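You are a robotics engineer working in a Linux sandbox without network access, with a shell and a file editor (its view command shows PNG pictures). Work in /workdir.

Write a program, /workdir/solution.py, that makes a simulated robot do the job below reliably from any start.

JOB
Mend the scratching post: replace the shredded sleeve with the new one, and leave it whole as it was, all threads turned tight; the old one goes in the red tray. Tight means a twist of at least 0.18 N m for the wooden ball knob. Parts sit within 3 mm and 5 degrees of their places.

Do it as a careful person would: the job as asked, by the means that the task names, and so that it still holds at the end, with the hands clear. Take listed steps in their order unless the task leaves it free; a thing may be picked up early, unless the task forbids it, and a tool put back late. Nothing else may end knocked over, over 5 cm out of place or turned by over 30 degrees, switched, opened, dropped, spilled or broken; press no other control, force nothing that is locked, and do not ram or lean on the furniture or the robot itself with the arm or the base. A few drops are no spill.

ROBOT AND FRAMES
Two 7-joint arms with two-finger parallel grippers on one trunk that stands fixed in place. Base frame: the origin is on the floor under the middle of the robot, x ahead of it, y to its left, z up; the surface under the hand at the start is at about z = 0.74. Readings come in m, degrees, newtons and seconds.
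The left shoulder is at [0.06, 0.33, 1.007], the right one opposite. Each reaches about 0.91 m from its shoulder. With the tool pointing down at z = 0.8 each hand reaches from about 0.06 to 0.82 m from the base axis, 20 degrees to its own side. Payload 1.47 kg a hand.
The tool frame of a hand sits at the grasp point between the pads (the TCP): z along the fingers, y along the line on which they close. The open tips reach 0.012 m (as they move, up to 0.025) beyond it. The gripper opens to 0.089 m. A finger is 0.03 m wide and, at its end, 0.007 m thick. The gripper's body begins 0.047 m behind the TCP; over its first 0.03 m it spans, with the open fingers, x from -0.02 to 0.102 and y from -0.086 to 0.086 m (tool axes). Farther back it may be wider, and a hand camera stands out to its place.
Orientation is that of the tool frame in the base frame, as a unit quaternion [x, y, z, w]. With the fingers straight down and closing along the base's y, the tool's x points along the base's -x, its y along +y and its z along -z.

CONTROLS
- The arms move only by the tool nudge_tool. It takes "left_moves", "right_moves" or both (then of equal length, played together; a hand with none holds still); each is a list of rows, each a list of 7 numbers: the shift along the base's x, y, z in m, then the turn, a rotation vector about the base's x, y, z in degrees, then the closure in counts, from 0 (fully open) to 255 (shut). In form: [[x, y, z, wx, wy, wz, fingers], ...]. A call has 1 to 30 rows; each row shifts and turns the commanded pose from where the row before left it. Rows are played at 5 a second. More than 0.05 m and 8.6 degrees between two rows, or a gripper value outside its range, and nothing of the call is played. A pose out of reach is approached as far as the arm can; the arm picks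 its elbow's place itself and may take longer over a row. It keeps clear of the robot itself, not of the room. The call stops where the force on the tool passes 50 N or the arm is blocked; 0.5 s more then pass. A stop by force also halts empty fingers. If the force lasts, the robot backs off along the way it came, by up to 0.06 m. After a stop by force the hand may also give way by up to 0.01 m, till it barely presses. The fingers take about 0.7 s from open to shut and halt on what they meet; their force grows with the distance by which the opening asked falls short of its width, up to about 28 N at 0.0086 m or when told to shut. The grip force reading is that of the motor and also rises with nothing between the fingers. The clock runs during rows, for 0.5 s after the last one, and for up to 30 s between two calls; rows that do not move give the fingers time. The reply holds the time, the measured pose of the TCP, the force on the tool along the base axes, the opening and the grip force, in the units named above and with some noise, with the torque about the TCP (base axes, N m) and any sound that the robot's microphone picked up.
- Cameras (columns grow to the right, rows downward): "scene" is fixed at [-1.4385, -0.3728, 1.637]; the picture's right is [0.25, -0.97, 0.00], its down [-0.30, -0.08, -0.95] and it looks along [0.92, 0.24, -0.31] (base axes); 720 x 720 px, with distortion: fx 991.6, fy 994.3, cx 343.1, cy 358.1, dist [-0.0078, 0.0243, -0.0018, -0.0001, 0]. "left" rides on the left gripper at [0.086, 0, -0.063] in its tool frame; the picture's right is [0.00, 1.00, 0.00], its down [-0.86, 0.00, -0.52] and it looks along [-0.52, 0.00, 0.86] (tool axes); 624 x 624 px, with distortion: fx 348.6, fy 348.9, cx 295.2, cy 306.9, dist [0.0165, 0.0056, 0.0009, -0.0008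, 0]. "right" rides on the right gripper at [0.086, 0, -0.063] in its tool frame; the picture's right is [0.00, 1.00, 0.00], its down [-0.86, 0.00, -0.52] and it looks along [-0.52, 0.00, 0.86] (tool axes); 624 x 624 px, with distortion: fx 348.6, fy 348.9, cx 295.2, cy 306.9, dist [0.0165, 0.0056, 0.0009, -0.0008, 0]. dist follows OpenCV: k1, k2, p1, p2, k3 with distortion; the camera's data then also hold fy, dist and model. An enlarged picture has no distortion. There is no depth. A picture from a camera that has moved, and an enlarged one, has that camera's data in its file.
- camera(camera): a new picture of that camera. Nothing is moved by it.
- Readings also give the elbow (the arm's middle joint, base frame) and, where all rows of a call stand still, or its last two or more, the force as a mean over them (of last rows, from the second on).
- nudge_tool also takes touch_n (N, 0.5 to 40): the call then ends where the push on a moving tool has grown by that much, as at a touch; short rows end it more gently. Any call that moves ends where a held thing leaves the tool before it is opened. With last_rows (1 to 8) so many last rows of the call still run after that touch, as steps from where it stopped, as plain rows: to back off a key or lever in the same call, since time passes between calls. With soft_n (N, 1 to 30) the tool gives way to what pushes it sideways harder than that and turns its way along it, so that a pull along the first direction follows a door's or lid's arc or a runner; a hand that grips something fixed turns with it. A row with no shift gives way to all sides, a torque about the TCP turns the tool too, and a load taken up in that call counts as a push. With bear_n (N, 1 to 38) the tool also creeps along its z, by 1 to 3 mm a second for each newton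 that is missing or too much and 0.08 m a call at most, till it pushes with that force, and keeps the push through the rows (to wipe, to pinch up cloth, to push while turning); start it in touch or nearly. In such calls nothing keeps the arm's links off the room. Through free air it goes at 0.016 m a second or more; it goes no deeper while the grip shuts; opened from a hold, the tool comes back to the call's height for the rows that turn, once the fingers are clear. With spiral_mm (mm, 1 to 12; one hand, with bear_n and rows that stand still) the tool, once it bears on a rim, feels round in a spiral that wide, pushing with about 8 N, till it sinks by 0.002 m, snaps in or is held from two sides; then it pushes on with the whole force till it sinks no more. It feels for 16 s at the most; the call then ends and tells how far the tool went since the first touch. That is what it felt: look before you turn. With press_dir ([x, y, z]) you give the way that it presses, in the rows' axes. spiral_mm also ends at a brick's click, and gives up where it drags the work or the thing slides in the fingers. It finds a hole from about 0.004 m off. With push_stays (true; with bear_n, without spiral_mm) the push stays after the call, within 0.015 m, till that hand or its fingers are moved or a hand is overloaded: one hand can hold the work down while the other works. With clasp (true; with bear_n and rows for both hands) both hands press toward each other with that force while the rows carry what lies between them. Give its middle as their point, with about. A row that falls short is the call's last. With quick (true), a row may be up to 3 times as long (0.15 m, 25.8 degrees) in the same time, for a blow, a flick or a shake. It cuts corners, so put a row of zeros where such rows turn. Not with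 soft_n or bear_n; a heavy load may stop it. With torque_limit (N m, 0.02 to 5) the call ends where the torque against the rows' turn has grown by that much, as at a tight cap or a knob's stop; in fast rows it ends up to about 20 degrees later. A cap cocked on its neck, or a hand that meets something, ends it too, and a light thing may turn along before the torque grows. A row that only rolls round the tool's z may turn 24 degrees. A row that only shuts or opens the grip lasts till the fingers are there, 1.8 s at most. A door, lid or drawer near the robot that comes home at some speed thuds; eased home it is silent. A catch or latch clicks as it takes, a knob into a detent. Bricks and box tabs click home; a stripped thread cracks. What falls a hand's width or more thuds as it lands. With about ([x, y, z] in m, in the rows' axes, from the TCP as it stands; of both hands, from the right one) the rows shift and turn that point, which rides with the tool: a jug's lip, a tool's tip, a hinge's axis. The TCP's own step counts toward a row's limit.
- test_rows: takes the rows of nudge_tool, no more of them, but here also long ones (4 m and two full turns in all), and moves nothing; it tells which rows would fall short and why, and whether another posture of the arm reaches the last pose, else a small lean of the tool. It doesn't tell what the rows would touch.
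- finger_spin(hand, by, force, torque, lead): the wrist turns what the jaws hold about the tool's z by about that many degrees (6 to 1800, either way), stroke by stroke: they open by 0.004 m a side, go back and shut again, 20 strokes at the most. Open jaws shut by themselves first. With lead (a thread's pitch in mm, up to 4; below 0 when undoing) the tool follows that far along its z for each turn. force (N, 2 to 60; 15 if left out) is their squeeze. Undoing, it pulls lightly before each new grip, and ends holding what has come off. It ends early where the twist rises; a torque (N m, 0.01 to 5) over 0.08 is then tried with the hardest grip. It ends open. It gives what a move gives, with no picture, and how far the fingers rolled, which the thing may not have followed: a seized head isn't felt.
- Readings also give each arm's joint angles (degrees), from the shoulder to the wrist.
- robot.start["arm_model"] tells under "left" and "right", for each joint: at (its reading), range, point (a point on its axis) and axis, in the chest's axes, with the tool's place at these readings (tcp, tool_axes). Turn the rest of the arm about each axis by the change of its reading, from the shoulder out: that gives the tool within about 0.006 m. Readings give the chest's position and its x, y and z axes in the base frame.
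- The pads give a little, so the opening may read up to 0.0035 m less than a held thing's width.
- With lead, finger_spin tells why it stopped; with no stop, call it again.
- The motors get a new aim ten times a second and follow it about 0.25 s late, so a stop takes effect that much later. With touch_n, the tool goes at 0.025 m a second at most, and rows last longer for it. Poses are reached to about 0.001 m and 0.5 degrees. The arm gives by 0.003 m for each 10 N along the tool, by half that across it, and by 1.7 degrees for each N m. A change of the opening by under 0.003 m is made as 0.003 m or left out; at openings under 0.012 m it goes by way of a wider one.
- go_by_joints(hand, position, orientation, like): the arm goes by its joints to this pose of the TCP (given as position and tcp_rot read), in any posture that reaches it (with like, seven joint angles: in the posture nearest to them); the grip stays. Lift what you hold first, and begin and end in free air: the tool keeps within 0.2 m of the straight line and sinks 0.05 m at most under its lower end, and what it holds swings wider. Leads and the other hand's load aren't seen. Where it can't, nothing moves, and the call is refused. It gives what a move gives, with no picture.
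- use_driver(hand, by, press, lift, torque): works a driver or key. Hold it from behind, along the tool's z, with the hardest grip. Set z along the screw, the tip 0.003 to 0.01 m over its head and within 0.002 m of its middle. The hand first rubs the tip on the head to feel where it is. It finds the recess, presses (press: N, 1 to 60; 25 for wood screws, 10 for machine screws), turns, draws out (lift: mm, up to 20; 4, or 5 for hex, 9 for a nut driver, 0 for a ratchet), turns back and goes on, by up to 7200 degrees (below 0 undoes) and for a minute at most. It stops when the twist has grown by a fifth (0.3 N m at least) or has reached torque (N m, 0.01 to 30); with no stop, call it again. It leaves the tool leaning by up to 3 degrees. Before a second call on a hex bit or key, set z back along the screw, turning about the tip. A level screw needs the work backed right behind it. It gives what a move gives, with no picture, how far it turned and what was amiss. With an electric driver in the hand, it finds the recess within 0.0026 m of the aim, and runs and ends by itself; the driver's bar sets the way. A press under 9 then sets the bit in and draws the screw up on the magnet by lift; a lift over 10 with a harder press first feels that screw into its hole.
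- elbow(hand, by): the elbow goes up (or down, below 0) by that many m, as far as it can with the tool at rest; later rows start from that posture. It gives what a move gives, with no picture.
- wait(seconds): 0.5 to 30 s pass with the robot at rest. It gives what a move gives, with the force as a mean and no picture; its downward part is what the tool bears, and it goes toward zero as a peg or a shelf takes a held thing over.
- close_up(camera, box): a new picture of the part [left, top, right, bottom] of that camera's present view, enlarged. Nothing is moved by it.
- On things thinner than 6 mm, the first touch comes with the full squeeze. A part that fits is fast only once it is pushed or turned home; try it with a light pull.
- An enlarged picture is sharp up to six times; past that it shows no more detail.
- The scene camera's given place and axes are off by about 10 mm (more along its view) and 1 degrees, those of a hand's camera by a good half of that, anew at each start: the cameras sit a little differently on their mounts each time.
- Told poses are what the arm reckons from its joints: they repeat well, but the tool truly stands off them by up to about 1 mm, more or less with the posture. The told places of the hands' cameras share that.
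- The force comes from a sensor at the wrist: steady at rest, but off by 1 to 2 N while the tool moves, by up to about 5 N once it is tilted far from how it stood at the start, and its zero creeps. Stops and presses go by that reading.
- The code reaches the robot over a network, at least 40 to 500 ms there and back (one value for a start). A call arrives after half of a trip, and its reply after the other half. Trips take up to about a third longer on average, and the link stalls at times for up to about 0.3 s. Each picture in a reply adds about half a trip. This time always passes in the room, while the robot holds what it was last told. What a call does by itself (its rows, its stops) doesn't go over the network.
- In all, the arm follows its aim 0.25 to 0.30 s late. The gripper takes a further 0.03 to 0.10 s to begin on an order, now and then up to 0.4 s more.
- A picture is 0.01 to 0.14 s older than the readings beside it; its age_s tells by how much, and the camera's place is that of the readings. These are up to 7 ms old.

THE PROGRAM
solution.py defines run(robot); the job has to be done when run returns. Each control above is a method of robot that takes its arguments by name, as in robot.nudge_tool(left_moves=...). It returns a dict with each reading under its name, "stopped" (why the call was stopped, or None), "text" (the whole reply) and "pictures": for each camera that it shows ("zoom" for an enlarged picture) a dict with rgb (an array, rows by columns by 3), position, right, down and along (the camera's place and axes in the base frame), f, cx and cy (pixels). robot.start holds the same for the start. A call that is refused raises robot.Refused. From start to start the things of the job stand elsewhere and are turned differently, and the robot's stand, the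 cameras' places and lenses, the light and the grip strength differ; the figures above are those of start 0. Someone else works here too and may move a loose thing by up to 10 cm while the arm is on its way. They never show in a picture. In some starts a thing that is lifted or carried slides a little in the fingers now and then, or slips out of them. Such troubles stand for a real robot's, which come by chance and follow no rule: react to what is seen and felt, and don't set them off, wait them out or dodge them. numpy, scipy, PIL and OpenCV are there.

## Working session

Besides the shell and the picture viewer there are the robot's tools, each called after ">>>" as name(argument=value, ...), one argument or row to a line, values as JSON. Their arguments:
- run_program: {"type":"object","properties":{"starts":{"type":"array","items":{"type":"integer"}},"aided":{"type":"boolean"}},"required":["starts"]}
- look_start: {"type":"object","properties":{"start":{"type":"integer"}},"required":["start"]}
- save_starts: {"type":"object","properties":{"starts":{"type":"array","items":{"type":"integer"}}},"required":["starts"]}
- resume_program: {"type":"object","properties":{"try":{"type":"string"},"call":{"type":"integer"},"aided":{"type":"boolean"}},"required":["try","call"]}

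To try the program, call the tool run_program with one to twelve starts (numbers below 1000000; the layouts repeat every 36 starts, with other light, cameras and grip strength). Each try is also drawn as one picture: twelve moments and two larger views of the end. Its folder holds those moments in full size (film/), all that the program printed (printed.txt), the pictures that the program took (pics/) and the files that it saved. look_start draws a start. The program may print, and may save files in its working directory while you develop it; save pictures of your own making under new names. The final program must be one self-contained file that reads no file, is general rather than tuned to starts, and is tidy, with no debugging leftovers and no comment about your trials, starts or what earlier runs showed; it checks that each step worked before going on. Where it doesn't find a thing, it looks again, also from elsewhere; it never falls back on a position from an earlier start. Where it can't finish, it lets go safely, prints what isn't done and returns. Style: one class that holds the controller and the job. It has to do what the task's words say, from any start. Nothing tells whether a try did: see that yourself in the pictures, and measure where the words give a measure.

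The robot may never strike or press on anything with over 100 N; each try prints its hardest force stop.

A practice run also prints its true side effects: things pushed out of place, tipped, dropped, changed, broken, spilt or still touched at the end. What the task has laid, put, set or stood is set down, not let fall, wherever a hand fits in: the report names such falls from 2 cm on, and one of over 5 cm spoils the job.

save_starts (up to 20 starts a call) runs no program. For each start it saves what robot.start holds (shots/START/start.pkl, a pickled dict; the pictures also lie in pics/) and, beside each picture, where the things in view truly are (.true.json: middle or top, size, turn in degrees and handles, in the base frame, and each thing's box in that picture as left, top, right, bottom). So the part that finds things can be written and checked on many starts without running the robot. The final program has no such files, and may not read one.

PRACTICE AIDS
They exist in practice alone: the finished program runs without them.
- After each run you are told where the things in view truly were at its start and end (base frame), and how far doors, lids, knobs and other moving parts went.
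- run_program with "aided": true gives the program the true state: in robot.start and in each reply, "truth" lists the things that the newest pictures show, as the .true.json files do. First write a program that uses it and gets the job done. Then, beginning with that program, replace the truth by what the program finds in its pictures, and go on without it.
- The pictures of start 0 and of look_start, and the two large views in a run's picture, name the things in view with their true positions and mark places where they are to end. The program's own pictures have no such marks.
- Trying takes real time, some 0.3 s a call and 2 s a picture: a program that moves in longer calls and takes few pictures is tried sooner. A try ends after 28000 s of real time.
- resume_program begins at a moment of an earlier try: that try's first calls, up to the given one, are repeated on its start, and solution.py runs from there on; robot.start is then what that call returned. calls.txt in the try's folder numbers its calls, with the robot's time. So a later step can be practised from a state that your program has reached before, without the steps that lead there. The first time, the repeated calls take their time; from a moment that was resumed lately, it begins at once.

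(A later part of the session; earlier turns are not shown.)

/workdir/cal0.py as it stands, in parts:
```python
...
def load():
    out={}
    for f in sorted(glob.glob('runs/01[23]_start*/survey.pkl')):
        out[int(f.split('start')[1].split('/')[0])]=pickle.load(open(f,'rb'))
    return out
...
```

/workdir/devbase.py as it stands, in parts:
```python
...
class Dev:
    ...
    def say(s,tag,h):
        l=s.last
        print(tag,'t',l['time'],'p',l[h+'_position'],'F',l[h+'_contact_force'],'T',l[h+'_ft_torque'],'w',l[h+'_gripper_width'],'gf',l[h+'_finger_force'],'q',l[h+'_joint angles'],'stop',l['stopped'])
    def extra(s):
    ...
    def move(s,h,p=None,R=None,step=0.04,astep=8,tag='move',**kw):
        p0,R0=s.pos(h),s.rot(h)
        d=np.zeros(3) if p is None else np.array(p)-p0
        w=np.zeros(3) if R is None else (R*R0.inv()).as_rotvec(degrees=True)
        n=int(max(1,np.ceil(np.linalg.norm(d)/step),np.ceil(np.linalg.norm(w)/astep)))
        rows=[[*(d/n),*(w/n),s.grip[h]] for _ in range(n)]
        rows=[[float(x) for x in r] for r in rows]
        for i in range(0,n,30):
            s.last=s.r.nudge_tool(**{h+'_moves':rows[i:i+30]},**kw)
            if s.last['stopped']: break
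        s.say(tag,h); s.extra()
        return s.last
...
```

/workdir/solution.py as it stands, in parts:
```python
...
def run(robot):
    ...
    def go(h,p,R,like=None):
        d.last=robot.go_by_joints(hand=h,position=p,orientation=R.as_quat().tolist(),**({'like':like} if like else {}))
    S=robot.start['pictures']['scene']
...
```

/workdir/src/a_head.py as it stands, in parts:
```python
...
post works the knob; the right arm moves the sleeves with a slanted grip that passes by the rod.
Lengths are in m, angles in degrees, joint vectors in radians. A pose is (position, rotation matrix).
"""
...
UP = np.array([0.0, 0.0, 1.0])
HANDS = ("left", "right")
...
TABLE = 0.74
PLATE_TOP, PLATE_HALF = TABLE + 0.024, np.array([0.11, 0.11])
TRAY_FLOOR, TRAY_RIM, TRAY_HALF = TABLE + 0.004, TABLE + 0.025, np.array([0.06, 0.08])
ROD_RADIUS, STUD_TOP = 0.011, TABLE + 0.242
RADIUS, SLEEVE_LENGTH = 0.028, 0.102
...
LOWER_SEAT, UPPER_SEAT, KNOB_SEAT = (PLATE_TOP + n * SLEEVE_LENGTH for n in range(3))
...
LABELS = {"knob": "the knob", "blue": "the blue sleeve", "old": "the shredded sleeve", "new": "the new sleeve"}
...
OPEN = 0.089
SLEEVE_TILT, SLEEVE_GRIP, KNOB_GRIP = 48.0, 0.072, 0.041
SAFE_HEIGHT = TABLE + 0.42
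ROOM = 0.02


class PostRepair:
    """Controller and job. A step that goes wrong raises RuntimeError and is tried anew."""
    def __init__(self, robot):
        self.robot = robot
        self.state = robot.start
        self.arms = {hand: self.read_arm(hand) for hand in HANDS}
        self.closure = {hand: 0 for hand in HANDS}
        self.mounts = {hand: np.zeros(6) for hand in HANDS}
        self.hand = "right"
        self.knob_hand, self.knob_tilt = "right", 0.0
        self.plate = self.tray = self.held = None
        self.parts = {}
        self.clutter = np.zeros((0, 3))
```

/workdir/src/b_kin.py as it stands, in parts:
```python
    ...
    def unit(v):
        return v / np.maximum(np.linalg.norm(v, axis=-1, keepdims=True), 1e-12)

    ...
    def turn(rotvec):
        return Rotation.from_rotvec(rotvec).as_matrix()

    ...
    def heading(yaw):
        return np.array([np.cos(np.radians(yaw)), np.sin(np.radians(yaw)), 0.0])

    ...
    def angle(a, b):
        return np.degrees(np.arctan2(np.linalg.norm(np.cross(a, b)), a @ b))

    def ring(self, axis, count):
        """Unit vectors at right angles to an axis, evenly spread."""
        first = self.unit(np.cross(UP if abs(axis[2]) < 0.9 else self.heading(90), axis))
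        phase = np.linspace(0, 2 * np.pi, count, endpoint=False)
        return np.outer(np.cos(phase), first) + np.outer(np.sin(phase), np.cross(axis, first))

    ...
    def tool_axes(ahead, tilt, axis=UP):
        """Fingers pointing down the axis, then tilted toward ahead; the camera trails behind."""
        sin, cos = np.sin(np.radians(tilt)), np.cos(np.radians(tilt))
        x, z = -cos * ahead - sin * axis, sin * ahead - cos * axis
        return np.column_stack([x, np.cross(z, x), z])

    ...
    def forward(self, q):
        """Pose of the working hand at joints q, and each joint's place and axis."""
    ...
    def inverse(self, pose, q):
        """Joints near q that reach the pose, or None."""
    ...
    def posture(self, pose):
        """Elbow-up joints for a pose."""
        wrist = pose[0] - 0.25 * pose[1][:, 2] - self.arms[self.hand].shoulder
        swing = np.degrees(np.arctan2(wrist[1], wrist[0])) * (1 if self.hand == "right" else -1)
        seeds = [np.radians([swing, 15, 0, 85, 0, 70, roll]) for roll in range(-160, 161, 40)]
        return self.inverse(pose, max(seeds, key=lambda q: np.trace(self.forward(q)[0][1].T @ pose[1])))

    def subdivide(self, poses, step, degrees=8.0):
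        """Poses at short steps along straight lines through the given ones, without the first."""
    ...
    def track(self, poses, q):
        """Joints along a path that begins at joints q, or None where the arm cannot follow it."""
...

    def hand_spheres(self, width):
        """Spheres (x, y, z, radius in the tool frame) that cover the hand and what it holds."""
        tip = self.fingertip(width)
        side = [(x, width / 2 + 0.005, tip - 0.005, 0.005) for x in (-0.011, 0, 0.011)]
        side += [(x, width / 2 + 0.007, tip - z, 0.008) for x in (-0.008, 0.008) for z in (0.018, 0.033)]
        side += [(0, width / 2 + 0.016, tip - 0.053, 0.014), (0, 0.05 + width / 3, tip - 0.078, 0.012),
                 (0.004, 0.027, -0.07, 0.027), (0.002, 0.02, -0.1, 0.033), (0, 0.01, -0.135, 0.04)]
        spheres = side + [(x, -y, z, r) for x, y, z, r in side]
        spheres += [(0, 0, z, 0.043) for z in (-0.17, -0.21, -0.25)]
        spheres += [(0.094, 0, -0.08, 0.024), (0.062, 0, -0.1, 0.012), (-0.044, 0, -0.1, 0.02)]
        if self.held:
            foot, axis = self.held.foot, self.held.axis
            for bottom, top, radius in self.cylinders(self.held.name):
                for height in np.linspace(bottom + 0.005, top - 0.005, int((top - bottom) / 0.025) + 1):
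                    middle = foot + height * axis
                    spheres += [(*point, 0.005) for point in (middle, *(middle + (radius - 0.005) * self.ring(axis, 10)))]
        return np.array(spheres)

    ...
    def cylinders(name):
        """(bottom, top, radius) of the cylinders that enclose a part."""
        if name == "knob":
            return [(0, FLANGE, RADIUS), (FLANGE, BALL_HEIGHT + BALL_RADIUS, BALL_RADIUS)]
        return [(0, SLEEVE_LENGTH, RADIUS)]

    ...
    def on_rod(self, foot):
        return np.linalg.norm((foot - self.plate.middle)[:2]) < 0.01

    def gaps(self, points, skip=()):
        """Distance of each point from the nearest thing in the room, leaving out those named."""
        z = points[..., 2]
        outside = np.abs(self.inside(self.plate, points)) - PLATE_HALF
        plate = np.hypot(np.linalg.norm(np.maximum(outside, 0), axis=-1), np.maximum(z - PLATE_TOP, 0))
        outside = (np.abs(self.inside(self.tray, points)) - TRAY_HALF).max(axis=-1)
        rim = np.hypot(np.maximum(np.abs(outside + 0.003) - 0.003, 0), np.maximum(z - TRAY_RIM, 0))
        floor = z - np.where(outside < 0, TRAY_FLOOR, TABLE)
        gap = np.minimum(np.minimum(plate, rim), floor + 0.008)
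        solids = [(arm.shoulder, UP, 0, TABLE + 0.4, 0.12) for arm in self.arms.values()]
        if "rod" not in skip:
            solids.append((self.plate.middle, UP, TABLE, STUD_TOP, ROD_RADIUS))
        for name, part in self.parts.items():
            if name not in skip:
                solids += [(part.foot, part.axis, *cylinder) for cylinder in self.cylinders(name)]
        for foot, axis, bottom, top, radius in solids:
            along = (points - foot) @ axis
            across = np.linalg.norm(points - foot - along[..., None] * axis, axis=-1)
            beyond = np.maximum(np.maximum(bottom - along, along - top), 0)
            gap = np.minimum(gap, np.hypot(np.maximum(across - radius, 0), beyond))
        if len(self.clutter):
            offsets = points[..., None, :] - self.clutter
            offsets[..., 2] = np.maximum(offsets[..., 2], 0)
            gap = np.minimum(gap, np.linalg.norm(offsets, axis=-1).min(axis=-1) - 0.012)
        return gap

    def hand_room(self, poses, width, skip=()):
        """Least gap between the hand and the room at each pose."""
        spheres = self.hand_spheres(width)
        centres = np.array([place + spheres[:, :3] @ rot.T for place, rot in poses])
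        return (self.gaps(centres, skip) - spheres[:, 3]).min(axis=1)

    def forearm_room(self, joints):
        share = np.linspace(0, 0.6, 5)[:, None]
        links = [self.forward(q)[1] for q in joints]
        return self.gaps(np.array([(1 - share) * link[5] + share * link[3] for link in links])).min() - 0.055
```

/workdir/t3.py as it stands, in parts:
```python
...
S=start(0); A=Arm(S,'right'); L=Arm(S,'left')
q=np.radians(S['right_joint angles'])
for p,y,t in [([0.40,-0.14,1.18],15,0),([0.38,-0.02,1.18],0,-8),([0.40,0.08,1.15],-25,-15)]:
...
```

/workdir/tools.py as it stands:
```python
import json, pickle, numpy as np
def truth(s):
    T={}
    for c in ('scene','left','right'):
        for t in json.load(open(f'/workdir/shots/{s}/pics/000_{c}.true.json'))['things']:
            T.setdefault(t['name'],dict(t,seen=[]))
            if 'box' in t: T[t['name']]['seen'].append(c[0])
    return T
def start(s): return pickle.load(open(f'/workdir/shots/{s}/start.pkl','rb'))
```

```bash
cd /workdir/src && python3 - <<'EOF'
s=open('b_kin.py').read()
s=s.replace('''    def hand_spheres(self, width):
        """Spheres (x, y, z, radius in the tool frame) that cover the hand and what it holds."""''','''    def hand_spheres(self, width, load):
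        """Spheres (x, y, z, radius in the tool frame) that cover the hand and its load."""''')
s=s.replace('''        if self.held:
            foot, axis = self.held.foot, self.held.axis
            for bottom, top, radius in self.cylinders(self.held.name):
                for height in np.linspace(bottom + 0.005, top - 0.005, int((top - bottom) / 0.025) + 1):
                    middle = foot + height * axis
                    spheres += [(*point, 0.005) for point in (middle, *(middle + (radius - 0.005) * self.ring(axis, 10)))]
''','''        for bottom, top, radius in self.cylinders(load.name) if load else []:
            disc = np.vstack([np.zeros(3), (radius - 0.005) * self.ring(load.axis, 10)])
            for height in np.linspace(bottom + 0.005, top - 0.005, int((top - bottom) / 0.025) + 1):
                spheres += [(*point, 0.005) for point in load.foot + height * load.axis + disc]
''')
s=s.replace('''    def hand_room(self, poses, width, skip=()):''','''    def hand_room(self, poses, width, skip=(), load=None):''').replace("spheres = self.hand_spheres(width)","spheres = self.hand_spheres(width, load)")
s=s.replace('''        gap = np.minimum(np.minimum(plate, rim), floor + 0.008)
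''','''        gap = np.minimum(np.minimum(plate, rim), floor + 0.008)  # a level floor needs less margin
''')
open('b_kin.py','w').write(s)
EOF
cat > c_plan.py <<'EOF'
    # ------------------------------------------------------------------ planning

    def usual_holds(self, name):
        """Ways to have a part in the fingers: the tool's tilt and the part's foot in the tool frame."""
        if name == "knob":
            choices = [(self.knob_tilt, KNOB_GRIP, 0.0)]
        else:
            choices = [(SLEEVE_TILT, SLEEVE_GRIP, short) for short in (0.005, 0.012, 0.019)]
        return [SimpleNamespace(tilt=tilt, cost=0.8 * short,
                                foot=np.array([short, 0, -height]) @ self.tool_axes(self.heading(0), tilt))
                for tilt, height, short in choices]

    def stance(self, name, foot, axis, ahead, hold, width):
        """Poses for handling a part: at it, near it with open fingers, and with it lifted free."""
        rot = self.tool_axes(ahead, hold.tilt, axis)
        place = foot - rot @ hold.foot
        lift = TRAY_RIM + ROOM + 0.005 - foot[2] if foot[2] < PLATE_TOP - 0.005 else 0.03
        if self.on_rod(foot):
            lift = STUD_TOP + (0.01 if name == "knob" else ROOM) - foot[2]
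        elif axis[2] < 0.9:
            lift = 0.06
        back = 0.045 * axis + 0.04 * ahead if name == "knob" else 0.048 * axis - 0.055 * ahead
        return SimpleNamespace(at=(place, rot), near=(place + back, rot), above=(place + lift * UP, rot),
                               ahead=ahead, width=width)

    def stances(self, name, foot, axis=UP, holds=None):
        """Stances at a part that the arm can take, the roomiest first."""
        outward = self.unit((foot - self.arms[self.hand].shoulder) * [1, 1, 0])
        liked = self.turn(np.radians(180 if name == "knob" else 55) * UP) @ outward
        ends = [(foot, axis)]
        if axis[2] < 0.7:
            liked = -UP
            ends.append((foot + SLEEVE_LENGTH * axis, -axis))
        skip = (name, "rod", "blue", "old", "new") if self.on_rod(foot) and name == "knob" else (name,)
        skip += ("rod",) * int(self.on_rod(foot))
        widths = (0.07,) if name == "knob" else (OPEN, 0.072)
        found = []
        for (foot, axis), hold, width in itertools.product(ends, holds or self.usual_holds(name), widths):
            for ahead in self.ring(axis, 36):
                stance = self.stance(name, foot, axis, ahead, hold, width)
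                swept = [stance.near, *self.subdivide([stance.near, stance.at, stance.above], 0.04)]
                stance.room = self.hand_room(swept, width, skip).min()
                stance.merit = (min(stance.room, 0.03) - 0.003 * (self.angle(ahead, liked) / 45) ** 2
                                - hold.cost - 0.3 * (widths[0] - width))
                found += [stance] * int(stance.room > 0.004)
        for stance in sorted(found, key=lambda stance: -stance.merit):
            q = self.posture(stance.at)
            if q is None:
                continue
            spare = (stance.above[0] + 0.004 * (outward + UP), stance.above[1])
            backing, lifting = self.track([stance.at, stance.near], q), self.track([stance.at, spare], q)
            if backing and lifting and self.forearm_room(backing + lifting) > 0.01:
                stance.q_near, stance.q_above = backing[-1], lifting[-1]
                yield stance

    def best_stance(self, name, foot, axis=UP, holds=None):
        stance = next(self.stances(name, foot, axis, holds), None)
        if stance is None:
            raise RuntimeError(f"the hand has no room or reach to handle {LABELS[name]} there")
        return stance

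    def merit(self, name, foot):
        """How well a part can be handled at a place by the hand that is meant for it."""
        working, self.hand = self.hand, self.hand_for(name)
        stance = next(self.stances(name, foot, UP, self.usual_holds(name)[:1]), None)
        self.hand = working
        return stance.merit if stance else -1.0

    def hand_for(self, name):
        return self.knob_hand if name == "knob" else "right"

    def seat(self, height):
        return self.plate.middle + height * UP

    def corner(self, index):
        return self.seat(PLATE_TOP) + 0.118 * self.heading(self.plate.yaw + 45 + 90 * index)

    def plan_work(self):
        """Pick the knob's hand and its lean, and the plate corners where two parts can wait."""
        self.knob_hand = min(HANDS, key=lambda hand: np.linalg.norm(self.plate.middle - self.arms[hand].shoulder))
        for self.knob_tilt in (0.0, -2.0, -4.0, -6.0, -9.0):
            if self.merit("knob", self.seat(KNOB_SEAT)) > -1:
                break
        actual, merits = self.parts, {}
        for knob, blue in itertools.permutations(range(4), 2):
            self.parts = dict(actual)
            spots = {"knob": self.corner(knob), "blue": self.corner(blue)}
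            self.parts.update({name: SimpleNamespace(foot=foot, axis=UP) for name, foot in spots.items()})
            scores = [self.merit(*spot) for spot in (*spots.items(), ("old", self.seat(LOWER_SEAT)))]
            outlying = sum(np.linalg.norm(foot - self.tray.middle) for foot in spots.values())
            merits[knob, blue] = min(scores) + 0.2 * sum(scores) - 0.03 * outlying
        self.parts = actual
        self.corners = dict(zip(("knob", "blue"), max(merits, key=merits.get)))

    def route(self, start, goal, q):
        """The shortest clear path from start (at joints q) to goal with its joints, or None."""
        width = self.reading("gripper_width")
        ends = self.hand_room([start, goal], width, load=self.held) - 0.003
        spin = Rotation.from_matrix(goal[1] @ start[1].T).as_rotvec()
        paths = [[start, goal]]
        for height in np.arange(max(start[0][2], goal[0][2]), SAFE_HEIGHT + 0.001, 0.03):
            for shares in ((0,), (0.35,), (0.65,), (1,), (0, 1)):
                vias = [(np.r_[(start[0] + share * (goal[0] - start[0]))[:2], height],
                         self.turn(share * spin) @ start[1]) for share in shares]
                paths.append([start, *vias, goal])
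        paths.sort(key=lambda path: sum(np.linalg.norm(b[0] - a[0]) for a, b in zip(path, path[1:])))
        for path in paths:
            poses = self.subdivide(path, 0.012, 5.0)
            away = np.array([[np.linalg.norm(pose[0] - end[0]) for end in (start, goal)] for pose in poses])
            needed = np.minimum(ROOM, (ends + 0.1 * np.maximum(away - 0.05, 0)).min(axis=1))
            if (self.hand_room(poses, width, load=self.held) >= needed).all():
                joints = self.track(path, q)
                if joints and self.forearm_room(joints) > 0.01:
                    return path, joints
        return None

    def way_up(self, pose, q):
        """A route from a pose to a place above everything on the table."""
        inward = self.unit((self.arms[self.hand].shoulder - pose[0]) * [1, 1, 0])
        for pull in (0, 0.05, 0.1, -0.05, 0.15, 0.2, 0.25):
            high = (np.r_[(pose[0] + pull * inward)[:2], max(SAFE_HEIGHT, pose[0][2])], pose[1])
            found = self.inverse(high, q) is not None and self.route(pose, high, q)
            if found:
                return found
        raise RuntimeError("there is no clear way for the arm")

    # ------------------------------------------------------------------ motion

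    def reading(self, name):
        return self.state[f"{self.hand}_{name}"]

    def pose(self):
        return np.array(self.reading("position")), Rotation.from_quat(self.reading("tcp_rot")).as_matrix()

    def joints(self):
        return np.radians(self.reading("joint angles"))

    def command(self, control, **arguments):
        """Run a control, notice a lost load, and return why the call was stopped, if it was."""
        self.state = getattr(self.robot, control)(**arguments)
        stopped = self.state["stopped"] or ""
        if self.held and (self.reading("gripper_width") < self.held.width - 0.015 or "left the tool" in stopped):
            lost, self.held = self.held, None
            raise RuntimeError(f"{LABELS[lost.name]} slipped out of the fingers")
        return stopped

    def play(self, rows, **options):
        """Play rows of shift and turn at the present closure; return why they were stopped."""
        rows = [[*map(float, row), self.closure[self.hand]] for row in rows]
        for first in range(0, len(rows), 30):
            stopped = self.command("nudge_tool", **{self.hand + "_moves": rows[first:first + 30]}, **options)
            if stopped:
                return stopped
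        return ""

    def follow(self, poses, step, **options):
        poses = [self.pose(), *self.subdivide([self.pose(), *poses], step)]
        rows = [np.r_[b[0] - a[0], Rotation.from_matrix(b[1] @ a[1].T).as_rotvec(degrees=True)]
                for a, b in zip(poses, poses[1:])]
        return self.play(rows + [np.zeros(6)], **options)

    def move(self, *poses, step=0.04, **options):
        """Go through the poses in straight lines and make sure of having arrived."""
        for _ in range(2):
            stopped = self.follow(poses, step, **options)
            if stopped:
                raise RuntimeError(f"the arm was stopped: {stopped}")
            miss = np.linalg.norm(self.pose()[0] - poses[-1][0])
            if miss < 0.0012 or miss > 0.03:
                break
            poses = poses[-1:]
        if miss > 0.005:
            raise RuntimeError("the arm fell short of its goal")

    def shifted(self, shift):
        place, rot = self.pose()
        return place + shift, rot

    def swing(self, pose, q):
        """Move by the joints, high above the table."""
        stopped = self.command("go_by_joints", hand=self.hand, position=pose[0].tolist(), like=np.degrees(q).tolist(),
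                               orientation=Rotation.from_matrix(pose[1]).as_quat().tolist())
        if stopped:
            raise RuntimeError(f"the arm was stopped: {stopped}")

    def rise(self):
        if self.pose()[0][2] < SAFE_HEIGHT - 0.045:
            self.move(*self.way_up(self.pose(), self.joints())[0][1:])

    def travel(self, goal, q):
        """Go to a pose, in a posture like q: directly where that is clear, else over the top."""
        found = self.route(self.pose(), goal, self.joints())
        if found and np.abs(found[1][-1] - q).max() < 0.9:
            path = found[0]
        else:
            path, joints = self.way_up(goal, q)
            path.reverse()
            self.rise()
            self.swing(path[0], joints[-1])
        self.move(*path[1:], step=0.03 if self.held else 0.04)

    def roll_wrist(self, q):
        """Roll the hand about its own axis till the last joint is that of q."""
        now = self.joints()
        self.move(*[self.forward(np.r_[now[:6], roll])[0] for roll in np.linspace(now[6], q[6], 4)[1:]])

    def set_fingers(self, width):
        self.closure[self.hand] = int(round(255 * (1 - width / OPEN)))
        self.play(np.zeros((2, 6)))

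    def force(self):
        self.command("wait", seconds=0.5)
        return np.array(self.reading("contact_force"))

    def use(self, hand):
        """Make a hand the working one; the other one first goes out of the way."""
        if hand != self.hand:
            self.rest()
            self.hand = hand

    def rest(self):
        side = 1 if self.hand == "left" else -1
        pose = (np.array([0.36, 0.42 * side, SAFE_HEIGHT + 0.04]), self.tool_axes(self.heading(-35 * side), 0))
        if np.linalg.norm(self.pose()[0] - pose[0]) > 0.02:
            self.rise()
            self.swing(pose, self.posture(pose))

EOF
sed -i 's/        self.parts = {}/        self.parts, self.corners = {}, {}/' a_head.py
cd /workdir && cat > plan_test.py <<'EOF'
import sys,time,numpy as np
from types import SimpleNamespace as NS
from tools import *
src=''.join(open('src/'+f).read() for f in('a_head.py','b_kin.py','c_plan.py'))
exec(src)
np.set_printoptions(precision=3,suppress=True,linewidth=170)
def world(s):
    S=start(s); T=truth(s); J=PostRepair(NS(start=S))
    b=T['scratching post base']; t=T['post scrap']
    J.plate=NS(middle=np.r_[b['centre'][:2],0],yaw=b['yaw']); J.tray=NS(middle=np.r_[t['top'][:2],0],yaw=t['yaw'])
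    J.parts={'knob':NS(foot=J.seat(KNOB_SEAT),axis=UP),'blue':NS(foot=J.seat(UPPER_SEAT),axis=UP),'old':NS(foot=J.seat(LOWER_SEAT),axis=UP),'new':NS(foot=np.r_[T['new sleeve']['centre'][:2],TABLE],axis=UP)}
    if 'leaflet' in T:
        L=T['leaflet']; a=J.heading(L['yaw']); c=np.cross(UP,a)
        J.clutter=np.array([np.r_[L['centre'][:2],TABLE+0.265*h]+a*u-c*0.096*(1-h) for h in np.linspace(0.1,1,6) for u in np.linspace(-.21,.21,11)])
    return J
if __name__=='__main__':
  for s in (map(int,sys.argv[1:]) if len(sys.argv)>1 else range(36)):
    J=world(s); t0=time.time(); J.plan_work(); t1=time.time()-t0
    out=f"{s:2d} {J.knob_hand[0]} {J.knob_tilt:.0f} corners k{(J.plate.yaw+45+90*J.corners['knob'])%360:.0f} b{(J.plate.yaw+45+90*J.corners['blue'])%360:.0f} t{t1:.1f} |"
    for name,goal in (('knob',J.corner(J.corners['knob'])),('blue',J.corner(J.corners['blue'])),('old',J.tray.middle+TRAY_FLOOR*UP),('new',J.seat(LOWER_SEAT)),('blue',J.seat(UPPER_SEAT)),('knob',J.seat(KNOB_SEAT))):
        J.hand=J.hand_for(name)
        try:
            a=J.best_stance(name,J.parts[name].foot); part=J.parts.pop(name)
            b=J.best_stance(name,goal,UP,J.usual_holds(name)[:1])
            J.held=NS(name=name,foot=(part.foot-a.at[0])@a.at[1],axis=UP@a.at[1]); J.state[J.hand+'_gripper_width']=0.04 if name=='knob' else 0.056
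            r=J.route(a.above,b.above,a.q_above); J.held=None
            y=lambda st:np.degrees(np.arctan2(st.ahead[1],st.ahead[0]))
            out+=f" {name[0]} {y(a):4.0f}/{a.room*1e3:2.0f}>{y(b):4.0f}/{b.room*1e3:2.0f} "+(f"{len(r[0])}:{np.abs(r[1][-1]-b.q_above).max():.1f}" if r else 'NOROUTE')+('n' if min(a.width,b.width)==0.072 else ' ')+'|'
        except RuntimeError as e: out+=f' {name} FAIL|'
        J.parts[name]=NS(foot=goal,axis=UP)
    print(out,flush=True)
EOF
time python3 plan_test.py
```

```text
 0 l 0 corners k219 b129 t2.8 | k  160/226> 160/22 3:0.1 | b  100/58>  30/32 3:4.9 | o  100/33>  80/28 3:0.2 | n  100/40> 100/33 3:0.2 | b   -0/32> 100/58 NOROUTE | k  160/22> 160/226 3:0.1 |
 1 l 0 corners k142 b322 t2.4 | k  150/226>-170/22 3:0.1 | b   90/58>  80/40 3:0.1 | o   40/32>  90/32 3:0.2 | n   80/40>  40/32 3:0.2 | b   80/40>  90/58 3:0.1 | k -170/22> 150/226 3:0.1 |
 2 l 0 corners k110 b200 t2.4 | k  150/226> 160/22 3:0.1 | b   90/58> 100/33 3:0.1 | o  120/32>  10/40 NOROUTE | n  100/40> 120/32 3:0.1 | b  100/33>  90/58 3:0.1 | k  160/22> 150/226 3:0.1 |
 3 r 0 corners k104 b194 t2.7 | k -160/226> 160/22 3:0.1 | b   80/58>  80/38 3:0.1 | o  110/32>  70/22 3:0.5 | n  110/37> 110/32 3:0.3 | b   80/38>  80/58 3:0.1 | k  160/22>-160/226 3:0.1 |
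 4 r 0 corners k31 b121 t1.7 | k -160/226> 180/14 3:0.1 | b   80/58>  20/33 3:3.7 | o   80/34>  70/33 3:0.4 | n   90/31>  80/34 3:0.1 | b   20/33>  80/58 NOROUTE | k  180/14>-160/226 3:0.1 |
 5 l 0 corners k128 b218 t2.5 | k  160/226> 170/22 3:0.1 | b  100/58> 100/40 3:0.1 | o  130/28> 110/21 3:0.1 | n  110/29> 130/28 3:0.3 | b  100/40> 100/58 3:0.0 | k  170/22> 160/226 3:0.1 |
 6 l 0 corners k242 b152 t2.4 | k  160/226> 180/22 3:0.0 | b   90/58>  50/33 3:0.8 | o  100/34> 140/23 3:0.2 | n   90/40> 100/34 3:0.2 | b   10/34>  90/58 NOROUTE | k  180/22> 160/226 3:0.0 |
 7 r 0 corners k24 b204 t1.8 | k -160/226> 170/14 3:0.1 | b   70/58>  80/31 3:0.0 | o  120/32> -10/40 3:3.4 | n  100/29> 120/32 3:0.1 | b   70/49>  70/58 3:0.0 | k  170/14>-160/226 3:0.1 |
 8 l 0 corners k225 b135 t2.7 | k  150/226> 170/22 3:0.0 | b   90/58>  40/31 3:5.2 | o   90/34>  80/25 3:0.4 | n  100/40>  90/34 3:0.1 | b   -0/31>  90/58 NOROUTE | k  170/22> 150/226 3:0.0 |
 9 l 0 corners k152 b332 t3.8 | k  160/226>-160/22 3:0.1 | b   90/58>  80/36 3:0.1 | o   50/32> 120/33 3:0.4 | n  100/40>  50/32 3:0.1 | b   80/36>  90/58 3:0.1 | k -160/22> 160/226 3:0.1 |
10 l 0 corners k121 b211 t2.5 | k  150/226> 160/22 3:0.1 | b   90/58> 100/32 3:0.1 | o  120/24>  60/21 3:3.2 | n   10/32> 120/24 NOROUTE | b  100/37>  90/58 3:0.0 | k  160/22> 150/226 3:0.1 |
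11 l 0 corners k226 b136 t3.2 | k  160/226> 170/22 3:0.1 | b  100/58>  40/32 3:5.3 | o  100/34>  50/27 3:4.4 | n  100/40> 100/34 3:0.2 | b  -10/31> 100/58 NOROUTE | k  170/22> 160/226 3:0.1 |
12 l 0 corners k229 b139 t3.0 | k  170/226> 180/20 3:0.1 | b  110/58>  40/33 3:5.1 | o  110/33> 100/29 3:0.2 | n  100/40> 110/33 3:0.2 | b   50/24> 110/58 NOROUTE | k  170/22> 170/226 3:0.1 |
13 l 0 corners k156 b336 t2.9 | k  160/226>-160/22 3:0.1 | b  100/58>  80/35 3:0.1 | o   60/32> 120/25 3:0.4 | n  100/40>  60/32 3:0.2 | b   80/35> 100/58 3:0.1 | k -160/22> 160/226 3:0.1 |
14 l 0 corners k137 b227 t1.8 | k  150/226> 180/22 3:0.1 | b   90/58>  90/51 3:0.0 | o  140/29>  20/37 3:3.4 | n  -20/40> 140/29 NOROUTE | b   90/52>  90/58 3:0.0 | k  180/22> 150/226 3:0.1 |
15 l 0 corners k233 b143 t3.1 | k  150/226>-170/22 3:0.0 | b   90/58>  50/29 3:2.0 | o   90/34>  30/34 3:3.7 | n   90/40>  90/34 3:0.2 | b   60/18>  90/58 3:0.5 | k  170/22> 150/226 3:0.0 |
16 r 0 corners k33 b213 t2.4 | k -150/226> 180/14 3:0.1 | b   90/58> 110/30 3:0.0 | o  130/32>-160/31 3:0.3 | n  120/ 6> 130/32 3:0.1 | b   90/42>  90/58 3:0.1 | k  180/14>-150/226 3:0.1 |
17 l 0 corners k227 b137 t2.8 | k  150/226> 170/22 3:0.0 | b  100/58>  40/32 3:5.2 | o  100/34>  70/26 3:1.8 | n  100/40> 100/34 3:0.2 | b   50/22> 100/58 NOROUTE | k  170/22> 150/226 3:0.0 |
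18 l 0 corners k140 b320 t2.7 | k  160/226> 180/22 3:0.0 | b  100/58>  90/47 3:0.1 | o   40/32> 130/30 NOROUTE | n   80/40>  40/32 3:5.9 | b   90/47> 100/58 3:0.1 | k  180/22> 160/226 3:0.0 |
19 l 0 corners k131 b311 t2.7 | k  160/226> 170/22 3:0.0 | b   90/58>  80/46 3:0.1 | o   30/32> 120/22 NOROUTE | n  100/40>  30/32 3:5.6 | b   80/46>  90/58 3:0.1 | k  170/22> 160/226 3:0.1 |
20 l 0 corners k133 b313 t3.1 | k  150/226> 180/22 3:0.1 | b   90/58>  80/45 3:0.1 | o   40/29> 100/33 3:0.1 | n  130/40>  40/29 3:0.1 | b   80/45>  90/58 3:0.2 | k  180/22> 150/226 3:0.1 |
21 l 0 corners k142 b322 t2.6 | k  160/226>-170/22 3:0.1 | b  100/58>  90/45 3:0.1 | o   40/32> 120/32 NOROUTE | n  110/40>  40/32 3:5.8 | b   90/45> 100/58 3:0.1 | k -170/22> 160/226 3:0.1 |
22 l 0 corners k241 b151 t2.8 | k  150/187> 180/22 3:0.0 | b   90/58>  40/34 3:4.4 | o  100/34> 140/22 3:0.2 | n  120/40> 100/34 3:0.1 | b   -0/33>  90/58 NOROUTE | k  180/22> 150/187 3:0.0 |
23 r -4 corners k147 b327 t5.1 | k -150/226>-150/22 3:0.0 | b   80/58>  70/34 3:0.1 | o   50/32> 140/28 3:0.4 | n  100/40>  50/32 3:0.2 | b   70/34>  80/58 3:0.1 | k -150/22>-150/226 3:0.1 |
24 l 0 corners k135 b315 t3.1 | k  160/177> 180/22 3:0.0 | b   90/58>  80/43 3:0.1 | o   40/31> 120/24 3:0.0 | n  100/40>  40/31 3:0.0 | b   80/43>  90/58 3:0.1 | k  180/22> 160/177 3:0.0 |
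25 r 0 corners k125 b215 t1.8 | k -160/226> 180/22 3:0.0 | b   80/58>  70/37 3:0.1 | o  130/31> -10/40 NOROUTE | n  110/22> 130/31 3:0.1n| b   70/54>  80/58 3:0.1 | k  180/22>-160/226 3:0.0 |
26 l 0 corners k120 b210 t3.0 | k  150/210> 160/22 3:0.1 | b   90/58>  80/31 3:0.1 | o  120/26> 100/22 3:0.1 | n   80/40> 120/26 3:0.1 | b  100/37>  90/58 3:0.0 | k  160/22> 150/210 3:0.1 |
27 r 0 corners k35 b125 t2.0 | k -150/226> 180/15 3:0.1 | b   90/58>  30/31 3:4.7 | o   90/34>  80/33 3:0.5 | n  100/40>  90/34 3:0.1 | b   30/31>  90/58 NOROUTE | k  180/15>-150/226 3:0.1 |
28 r 0 corners k180 b0 t1.4 | k -160/226>-140/22 3:0.0 | b   70/58> 100/33 3:0.1 | o   70/32>  80/29 3:0.3 | n  120/40>  70/32 3:0.1 | b  100/33>  70/58 3:0.1 | k -140/22>-160/226 3:0.0 |
29 l 0 corners k115 b205 t2.3 | k  150/226> 160/22 3:0.1 | b   90/58> 110/31 3:0.1 | o  120/31>  20/33 3:3.4 | n  110/40> 120/31 3:0.1 | b   90/38>  90/58 3:0.1 | k  160/22> 150/226 3:0.1 |
30 l 0 corners k94 b184 t4.3 | k  150/226> 150/22 3:0.0 | b   90/58>  90/30 3:0.1 | o  100/32>  40/32 3:4.2 | n  110/40> 100/32 3:0.2 | b   90/30>  90/58 3:0.1 | k  150/22> 150/226 3:0.1 |
31 r -2 corners k233 b143 t3.8 | k -160/226>-170/22 3:0.0 | b   80/58>  50/29 3:1.1 | o   90/34> 100/23 3:0.3 | n  110/40>  90/34 3:0.2 | b   40/30>  80/58 3:1.0 | k -170/22>-160/226 3:0.1 |
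32 l 0 corners k111 b201 t3.0 | k  150/226> 160/22 3:0.1 | b   90/58>  90/37 3:0.1 | o  120/32>  80/21 3:0.3 | n  110/22> 120/32 3:0.2 | b   90/37>  90/58 3:0.1 | k  160/22> 150/226 3:0.1 |
33 r 0 corners k112 b202 t2.5 | k -160/226> 170/22 3:0.0 | b   80/58>  80/30 3:0.1 | o  120/32> -10/40 3:3.4 | n  100/40> 120/32 3:0.1 | b   80/42>  80/58 3:0.1 | k  170/22>-160/226 3:0.0 |
34 r 0 corners k106 b196 t3.4 | k -150/226> 170/21 3:0.0 | b   80/58>  80/31 3:0.1 | o  110/30>  90/28 3:0.0 | n  -20/40> 110/30 NOROUTE | b   80/39>  80/58 3:0.1 | k  170/21>-150/226 3:0.1 |
35 r 0 corners k25 b205 t1.8 | k -160/226> 170/15 3:0.1 | b   80/58>  80/43 3:0.1 | o  120/31> 100/16 3:0.3 | n  150/29> 120/31 3:0.2 | b   80/43>  80/58 3:0.1 | k  170/15>-160/226 3:0.1 |
real	2m16.758s
user	2m16.455s
sys	0m0.260s
```

```bash
cd /workdir/src && python3 - <<'EOF'
s=open('c_plan.py').read()
a=s.index("    def stances(self"); b=s.index("    def best_stance")
s=s[:a]+'''    def stances(self, name, foot, axis=UP, holds=None):
        """Stances at a part that the arm can take, best first: roomy, and easy on the wrist."""
        outward = self.unit((foot - self.arms[self.hand].shoulder) * [1, 1, 0])
        ends, liked = [(foot, axis)], self.turn(np.radians(180 if name == "knob" else 60) * UP) @ outward
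        if axis[2] < 0.7:
            ends, liked = ends + [(foot + SLEEVE_LENGTH * axis, -axis)], -UP
        skip = (name, "rod") if self.on_rod(foot) else (name,)
        widths = (0.07,) if name == "knob" else (OPEN, 0.072)
        queue = []
        for end, hold, width in itertools.product(ends, holds or self.usual_holds(name), widths):
            for ahead in self.ring(end[1], 36):
                stance = self.stance(name, *end, ahead, hold, width)
                swept = [stance.near, *self.subdivide([stance.near, stance.at, stance.above], 0.04)]
                stance.room = self.hand_room(swept, width, skip).min()
                stance.cost = ((max(0.035 - stance.room, 0) / 0.01) ** 2 + (self.angle(ahead, liked) / 60) ** 2
                               + hold.cost + 60 * (widths[0] - width))
                if stance.room > 0.004:
                    queue.append(stance)
        while queue:
            stance = min(queue, key=lambda stance: stance.cost)
            if stance.q_near is None:
                q = self.posture(stance.at)
                spare = (stance.above[0] + 0.004 * (outward + UP), stance.above[1])
                backing = q is not None and self.track([stance.at, stance.near], q)
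                lifting = backing and self.track([stance.at, spare], q)
                if lifting and self.forearm_room(backing + lifting) > 0.01:
                    stance.q_near, stance.q_above = backing[-1], lifting[-1]
                    rolls = np.degrees([joints[6] for joints in backing + lifting])
                    # Sleeves are handled with the wrist rolled one way, so that no carry needs a full roll.
                    stance.cost += 1.5 * (np.abs(rolls).max() > 158) + 5 * (name != "knob" and rolls.min() < 0)
                    continue
            queue = [other for other in queue if other is not stance]
            if stance.q_near is not None:
                yield stance

'''+s[b:]
s=s.replace("ahead=ahead, width=width)","ahead=ahead, width=width, q_near=None, q_above=None)")
s=s.replace("cost=0.8 * short,","cost=200 * short,")
a=s.index("    def merit("); b=s.index("    def hand_for")
s=s[:a]+'''    def cost(self, name, foot):
        """How awkward it is to handle a part at a place, with the hand that is meant for it."""
        working, self.hand = self.hand, self.hand_for(name)
        stance = next(self.stances(name, foot, UP, self.usual_holds(name)[:1]), None)
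        self.hand = working
        return stance.cost if stance else NO_WAY

'''+s[b:]
s=s.replace('if self.merit("knob", self.seat(KNOB_SEAT)) > -1:','if self.cost("knob", self.seat(KNOB_SEAT)) < NO_WAY:')
a=s.index("        actual, merits"); b=s.index("    def route(")
s=s[:a]+'''        actual, costs = self.parts, {}
        for knob, blue in itertools.permutations(range(4), 2):
            spots = {"knob": self.corner(knob), "blue": self.corner(blue)}
            self.parts = {**actual, "old": SimpleNamespace(foot=self.seat(LOWER_SEAT), axis=UP),
                          **{name: SimpleNamespace(foot=foot, axis=UP) for name, foot in spots.items()}}
            costs[knob, blue] = (sum(self.cost(*spot) for spot in (*spots.items(), ("old", self.seat(LOWER_SEAT))))
                                 + sum(5 * np.linalg.norm(foot - self.tray.middle) for foot in spots.values()))
        self.parts = actual
        self.corners = dict(zip(("knob", "blue"), min(costs, key=costs.get)))

'''+s[b:]
open('c_plan.py','w').write(s)
s=open('a_head.py').read().replace("ROOM = 0.02\n","ROOM = 0.02\nNO_WAY = 1000.0\n")
open('a_head.py','w').write(s)
EOF
cd /workdir && (python3 plan_test.py $(seq 0 17) > v/p1.txt & python3 plan_test.py $(seq 18 35) > v/p2.txt; wait; cat v/p1.txt v/p2.txt | sed 's/| k[^|]*|$//; s/corners //; s/  */ /g')
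```

```text
 0 l 0 k129 b219 t4.6 | k 160/25> 170/22 3:0.1 | b 100/58> 130/23 3:0.1 | o 120/15> 70/26 3:0.2 | n 100/40> 120/15 3:0.1 | b 100/40> 100/58 3:0.0 
 1 l 0 k142 b322 t3.8 | k 150/25>-170/22 3:0.1 | b 100/58> 90/45 3:0.1 | o 40/32> 90/32 3:0.2 | n 90/40> 50/28 3:0.0 | b 90/45> 100/58 3:0.1 
 2 l 0 k110 b200 t4.6 | k 150/25> 160/22 3:0.1 | b 100/58> 100/33 3:0.1 | o 120/32> 10/40 NOROUTE | n 100/40> 120/32 3:0.1 | b 100/33> 100/58 3:0.1 
 3 r 0 k104 b194 t4.8 | k -160/25> 160/22 3:0.1 | b 80/58> 90/35 3:0.1 | o 110/32> 70/22 3:0.5 | n 110/37> 110/32 3:0.3 | b 90/35> 80/58 3:0.1 
 4 r 0 k121 b301 t4.5 | k -160/25> 180/22 3:0.0 | b 80/58> 70/46 3:0.2 | o 40/15> 70/33 3:0.7 | n 90/31> 30/27 3:0.7 | b 70/46> 80/58 3:0.2 
 5 l 0 k128 b218 t6.8 | k 160/25> 170/22 3:0.1 | b 100/58> 110/36 3:0.1 | o 130/28> 110/21 3:0.1 | n 110/29> 130/28 3:0.3 | b 110/36> 100/58 3:0.1 
 6 l 0 k152 b332 t6.7 | k 160/25>-160/22 3:0.1 | b 100/58> 90/40 3:0.1 | o 50/32> 140/23 3:0.3 | n 90/40> 50/32 3:0.0 | b 90/40> 100/58 3:0.1 
 7 r 0 k24 b204 t4.4 | k -160/25> 170/14 3:0.1 | b 80/58> 90/38 3:0.0 | o 120/32>-170/23 3:0.3 | n 100/29> 120/32 3:0.1 | b 80/43> 80/58 3:0.0 
 8 l 0 k135 b315 t4.1 | k 150/25> 180/22 3:0.0 | b 100/58> 90/50 3:0.1 | o 50/20> 80/25 3:0.3 | n 100/40> 40/31 NOROUTE | b 90/50> 100/58 3:0.1 
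 9 l 0 k152 b332 t6.8 | k 160/25>-160/22 3:0.1 | b 90/58> 80/36 3:0.1 | o 50/32> 120/33 3:0.4 | n 100/40> 50/32 3:0.1 | b 80/36> 90/58 3:0.1 
10 l 0 k121 b211 t4.9 | k 150/25> 160/22 3:0.1 | b 100/58> 110/34 3:0.1 | o 120/24> 70/19 3:2.1 | n 10/32> 120/24 NOROUTE | b 100/37> 100/58 3:0.1 
11 l 0 k136 b316 t4.9 | k 160/25> 180/22 3:0.1 | b 100/58> 90/49 3:0.1 | o 50/21> 130/23 3:0.3 | n 110/40> 50/21 3:0.1 | b 90/49> 100/58 3:0.1 
12 l 0 k49 b319 t4.8 | k 170/25> 110/22 3:0.0 | b 110/58> 100/54 3:0.1 | o 40/32> 130/30 NOROUTE | n 110/40> 40/32 3:5.6 | b 100/54> 110/58 3:0.2 
13 l 0 k156 b336 t5.1 | k 160/25>-160/22 3:0.1 | b 100/58> 80/35 3:0.1 | o 60/32> 120/25 3:0.4 | n 110/40> 60/32 3:0.2 | b 80/35> 100/58 3:0.1 
14 l 0 k137 b227 t3.4 | k 150/25> 180/22 3:0.1 | b 100/58> 90/51 3:0.1 | o 140/29> 140/12 3:0.1 | n -20/40> 140/29 NOROUTE | b 90/52> 100/58 3:0.1 
15 l 0 k233 b143 t4.8 | k 150/25>-170/22 3:0.0 | b 90/58> 50/29 3:2.0 | o 100/34> 60/23 3:0.5 | n 90/40> 100/34 3:0.2 | b 60/18> 90/58 3:0.5 
16 r 0 k33 b213 t5.0 | k -150/25> 180/14 3:0.1 | b 90/58> 110/30 3:0.0 | o 130/32>-160/31 3:0.3 | n 120/12> 130/32 3:0.1 | b 90/42> 90/58 3:0.1 
17 l 0 k137 b317 t4.4 | k 150/25> 180/22 3:0.1 | b 100/58> 90/49 3:0.1 | o 50/22> 70/26 3:1.7 | n 110/40> 50/22 3:0.0 | b 90/49> 100/58 3:0.1 
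18 l 0 k140 b320 t7.7 | k 160/25> 180/22 3:0.0 | b 100/58> 90/47 3:0.1 | o 50/26> 130/30 3:0.1 | n 90/40> 50/26 3:0.1 | b 90/47> 100/58 3:0.1 
19 l 0 k131 b311 t4.4 | k 160/25> 170/22 3:0.0 | b 100/58> 90/53 3:0.1 | o 40/27> 120/22 3:0.2 | n 110/40> 40/27 3:0.0 | b 90/53> 100/58 3:0.1 
20 l 0 k133 b313 t5.3 | k 150/25> 180/22 3:0.1 | b 90/58> 80/45 3:0.1 | o 40/29> 100/33 3:0.1 | n 130/40> 40/29 3:0.1 | b 80/45> 90/58 3:0.2 
21 l 0 k142 b322 t4.6 | k 160/25>-170/22 3:0.1 | b 100/58> 90/45 3:0.1 | o 50/28> 120/32 3:0.1 | n 110/40> 50/28 3:0.1 | b 90/45> 100/58 3:0.1 
22 l 0 k151 b331 t4.1 | k 150/25> 110/22 3:0.0 | b 100/58> 90/40 3:0.1 | o 50/32> 140/22 3:0.5 | n 120/40> 50/32 3:0.3 | b 90/40> 100/58 3:0.2 
23 r -4 k147 b327 t7.0 | k -150/25>-150/22 3:0.0 | b 90/58> 80/38 3:0.1 | o 50/32> 140/28 3:0.4 | n 100/40> 50/32 3:0.2 | b 80/38> 90/58 3:0.1 
24 l 0 k135 b315 t6.6 | k 160/25> 180/22 3:0.0 | b 100/58> 90/50 3:0.1 | o 40/31> 120/24 3:0.0 | n 100/40> 40/31 3:0.0 | b 90/50> 100/58 3:0.1 
25 r 0 k35 b215 t6.3 | k -160/25> 180/15 3:0.1 | b 80/58> 80/46 3:0.0 | o 130/31>-140/25 NOROUTE | n 110/22> 130/31 3:0.1n| b 80/50> 80/58 3:0.0 
26 l 0 k120 b210 t7.4 | k 150/25> 160/22 3:0.1 | b 100/58> 80/31 3:0.1 | o 120/26> 100/22 3:0.1 | n 90/40> 120/26 3:0.1 | b 100/37> 100/58 3:0.1 
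27 r 0 k35 b215 t3.4 | k -150/25> 180/15 3:0.1 | b 90/58> 130/20 3:0.0 | o 130/31> 80/33 3:0.4 | n 100/28> 130/31 3:0.1 | b 90/43> 90/58 3:0.1 
28 r 0 k180 b0 t2.9 | k -160/25>-140/22 3:0.0 | b 80/58> 100/33 3:0.0 | o 80/32> 80/29 3:0.4 | n 120/40> 80/32 3:0.1 | b 100/33> 80/58 3:0.1 
29 l 0 k115 b205 t3.7 | k 150/25> 160/22 3:0.1 | b 100/58> 110/31 3:0.1 | o 120/31> 70/16 3:0.4 | n 110/40> 120/31 3:0.1 | b 100/35> 100/58 3:0.1 
30 l 0 k94 b184 t5.4 | k 150/25> 150/22 3:0.0 | b 90/58> 80/35 3:0.1 | o 100/32> 80/22 3:0.2 | n 110/40> 100/32 3:0.2 | b 80/35> 90/58 3:0.1 
31 r -2 k143 b323 t8.8 | k -160/25>-160/22 3:0.0 | b 80/58> 80/39 3:0.1 | o 40/32> 130/31 3:0.4 | n 110/40> 40/32 3:0.2 | b 80/39> 80/58 3:0.1 
32 l 0 k111 b201 t4.9 | k 150/25> 160/22 3:0.1 | b 90/58> 90/37 3:0.1 | o 120/32> 80/21 3:0.3 | n 110/22> 120/32 3:0.2 | b 90/37> 90/58 3:0.1 
33 r 0 k112 b202 t4.1 | k -160/25> 170/22 3:0.0 | b 80/58> 70/33 3:0.1 | o 120/32> 100/ 7 3:0.2 | n 100/40> 120/32 3:0.1 | b 80/42> 80/58 3:0.1 
34 r 0 k106 b196 t4.5 | k -150/25> 160/22 3:0.1 | b 90/58> 90/34 3:0.1 | o 110/30> 90/28 3:0.0 | n -20/40> 110/30 NOROUTE | b 90/36> 90/58 3:0.1 
35 r 0 k25 b205 t3.0 | k -160/25> 170/15 3:0.1 | b 80/58> 80/43 3:0.1 | o 120/31> 100/16 3:0.3 | n 150/29> 120/31 3:0.2 | b 80/43> 80/58 3:0.1 
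```

```bash
cd /workdir && cat src/a_head.py src/b_kin.py src/c_plan.py > solution.py; cat >> solution.py <<'EOF'
def run(robot):
    J=PostRepair(robot); np.set_printoptions(precision=0,suppress=True,linewidth=150)
    J.hand='left'; J.rest(); J.hand='right'
    for p,radial in (([0.55,-0.1,1.08],25),([0.36,-0.02,0.98],46)):
        p=np.array(p); P=lambda y:(p,J.tool_axes(J.heading(radial+y),48))
        hi=(p*[1,1,0]+[0,0,1.12],P(50)[1])
        J.swing(hi,J.posture(hi)); J.move(P(50)); print('go',np.degrees(J.joints()))
        r=robot.test_rows(right_moves=[[0,0,0,0,0,-10,0]]*9); print({k:v for k,v in r.items()})
        for y in (35,20,5,-10,-25):
            t=J.track([J.pose(),P(y)],J.joints())
            s=J.follow([P(y)],0.04); e=Rotation.from_matrix(J.pose()[1]@P(y)[1].T).magnitude()
            print(y,np.degrees(J.joints()),t and np.degrees(t[-1]),'%.1f deg %.1f mm'%(np.degrees(e),1e3*np.linalg.norm(J.pose()[0]-p)),s,J.state['time'])
        J.follow([P(50)],0.04); J.follow([hi],0.04); print('back',np.degrees(J.joints()))
EOF
```

```text
(no output)
```

>>> run_program(
  starts=[0],
  aided=true,
)

```text
start 0: the program ran to its end; ended at 43 s after 21 calls; force stops 0; side effects: none; picture: runs/015_start0/film.png
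truly, at the start (base frame, m): scratching post base middle [0.573, 0.133, 0.861], turned -6.0 degrees; new sleeve middle [0.402, -0.024, 0.791], turned -179.0 degrees; blue sleeve middle [0.573, 0.133, 0.917], turned -6.0 degrees; wooden ball knob middle [0.573, 0.133, 0.997], turned -6.0 degrees; shredded sleeve middle [0.573, 0.133, 0.815], turned -6.0 degrees; post scrap top [0.349, 0.131, 0.744], turned 4.0 degrees; red tray middle [0.349, 0.131, 0.752], turned 4.0 degrees
truly, at the end (base frame, m): scratching post base middle [0.573, 0.133, 0.861], turned -6.0 degrees; new sleeve middle [0.402, -0.024, 0.791], turned -179.0 degrees; blue sleeve middle [0.573, 0.133, 0.917], turned -6.0 degrees; wooden ball knob middle [0.573, 0.133, 0.997], turned -6.0 degrees; shredded sleeve middle [0.573, 0.133, 0.815], turned -6.0 degrees; post scrap top [0.349, 0.131, 0.744], turned 4.0 degrees; red tray middle [0.349, 0.131, 0.752], turned 4.0 degrees; leaflet middle [0.561, 0.44, 0.873], turned -10.0 degrees
0.8 mm  15.2
20 [ 13. -14.   9. 130.  49.  25. 119.] [ 13. -14.   9. 131.  49.  25. 120.] 0.4 deg 1.1 mm  16.7
5 [  4. -16.  22. 135.  33.  13. 149.] [  5. -16.  21. 135.  33.  13. 149.] 0.2 deg 0.2 mm  18.2
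-10 [-25. -23.  51. 135.  24.  13. 175.] [-29. -25.  55. 134.  32.  15. 169.] 0.3 deg 1.1 mm  19.8
-25 [-51. -49.  71. 129.  50.  29. 175.] [-55. -57.  71. 128.  61.  36. 169.] 0.3 deg 0.6 mm  21.3
back [-27.  -7.  35. 112.  55.  63.  92.]
go [ 25. -18.   3. 144.  63.  52.  72.]
{'stopped': None, 'text': "right hand would fall short: row 9 (row 9: the arm would meet the robot's body; short by 0.0 m and 5.0 degrees; another posture of the arm reaches the last pose)", 'right hand would fall short': "row 9 (row 9: the arm would meet the robot's body; short by 0.0 m and 5.0 degrees; another posture of the arm reaches the last pose)", 'truth': [{'name': 'scratching post base', 'centre': [0.573, 0.133, 0.861], 'size': [0.22, 0.22, 0.242], 'yaw': -6.0, 'tilt': 0, 'foot_top_z': [0.74, 0.982]}, {'name': 'new sleeve', 'centre': [0.402, -0.024, 0.791], 'size': [0.056, 0.056, 0.102], 'yaw': -179.0, 'tilt': 0, 'foot_top_z': [0.74, 0.842]}, {'name': 'blue sleeve', 'centre': [0.573, 0.133, 0.917], 'size': [0.056, 0.056, 0.102], 'yaw': -6.0, 'tilt': 0, 'foot_top_z': [0.866, 0.968]}, {'name': 'wooden ball knob', 'centre': [0.573, 0.133, 0.997], 'size': [0.056, 0.056, 0.059], 'yaw': -6.0, 'tilt': 0, 'foot_top_z': [0.968, 1.027]}, {'name': 'shredded sleeve', 'centre': [0.573, 0.133, 0.815], 'size': [0.056, 0.056, 0.102], 'yaw': -6.0, 'tilt': 0, 'foot_top_z': [0.764, 0.866]}, {'name': 'post scrap', 'top': [0.349, 0.131, 0.744], 'size': [0.114, 0.154], 'yaw': 4.0}, {'name': 'red tray', 'centre': [0.349, 0.131, 0.752], 'size': [0.12, 0.16, 0.025], 'yaw': 4.0, 'tilt': 0, 'foot_top_z': [0.74, 0.765]}, {'name': 'leaflet', 'centre': [0.561, 0.44, 0.873], 'size': [0.42, 0.193, 0.265], 'yaw': -10.0, 'tilt': 0, 'foot_top_z': [0.74, 1.005]}], 'pictures': {}}
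35 [ 27. -25.   9. 151.  71.  38.  81.] [ 27. -25.   9. 151.  71.  38.  82.] 0.5 deg 1.2 mm  31.9
20 [ 28. -29.  17. 155.  79.  23.  93.] [ 28. -29.  17. 155.  79.  23.  93.] 0.4 deg 1.0 mm  33.4
5 [ 28. -28.  28. 156.  82.   7. 109.] [ 28. -28.  27. 156.  82.   7. 108.] 0.2 deg 0.6 mm  34.9
-10 [ 13. -33.  49. 158.  68.   3. 143.] [ 13. -33.  49. 158.  68.   2. 143.] 0.4 deg 0.2 mm  36.4
-25 [ -7. -52.  69. 156.  62.  16. 172.] [ -8. -54.  70. 156.  66.  18. 169.] 0.3 deg 0.7 mm  37.9
back [ 11. -26.  11. 130.  55.  70.  89.]
```

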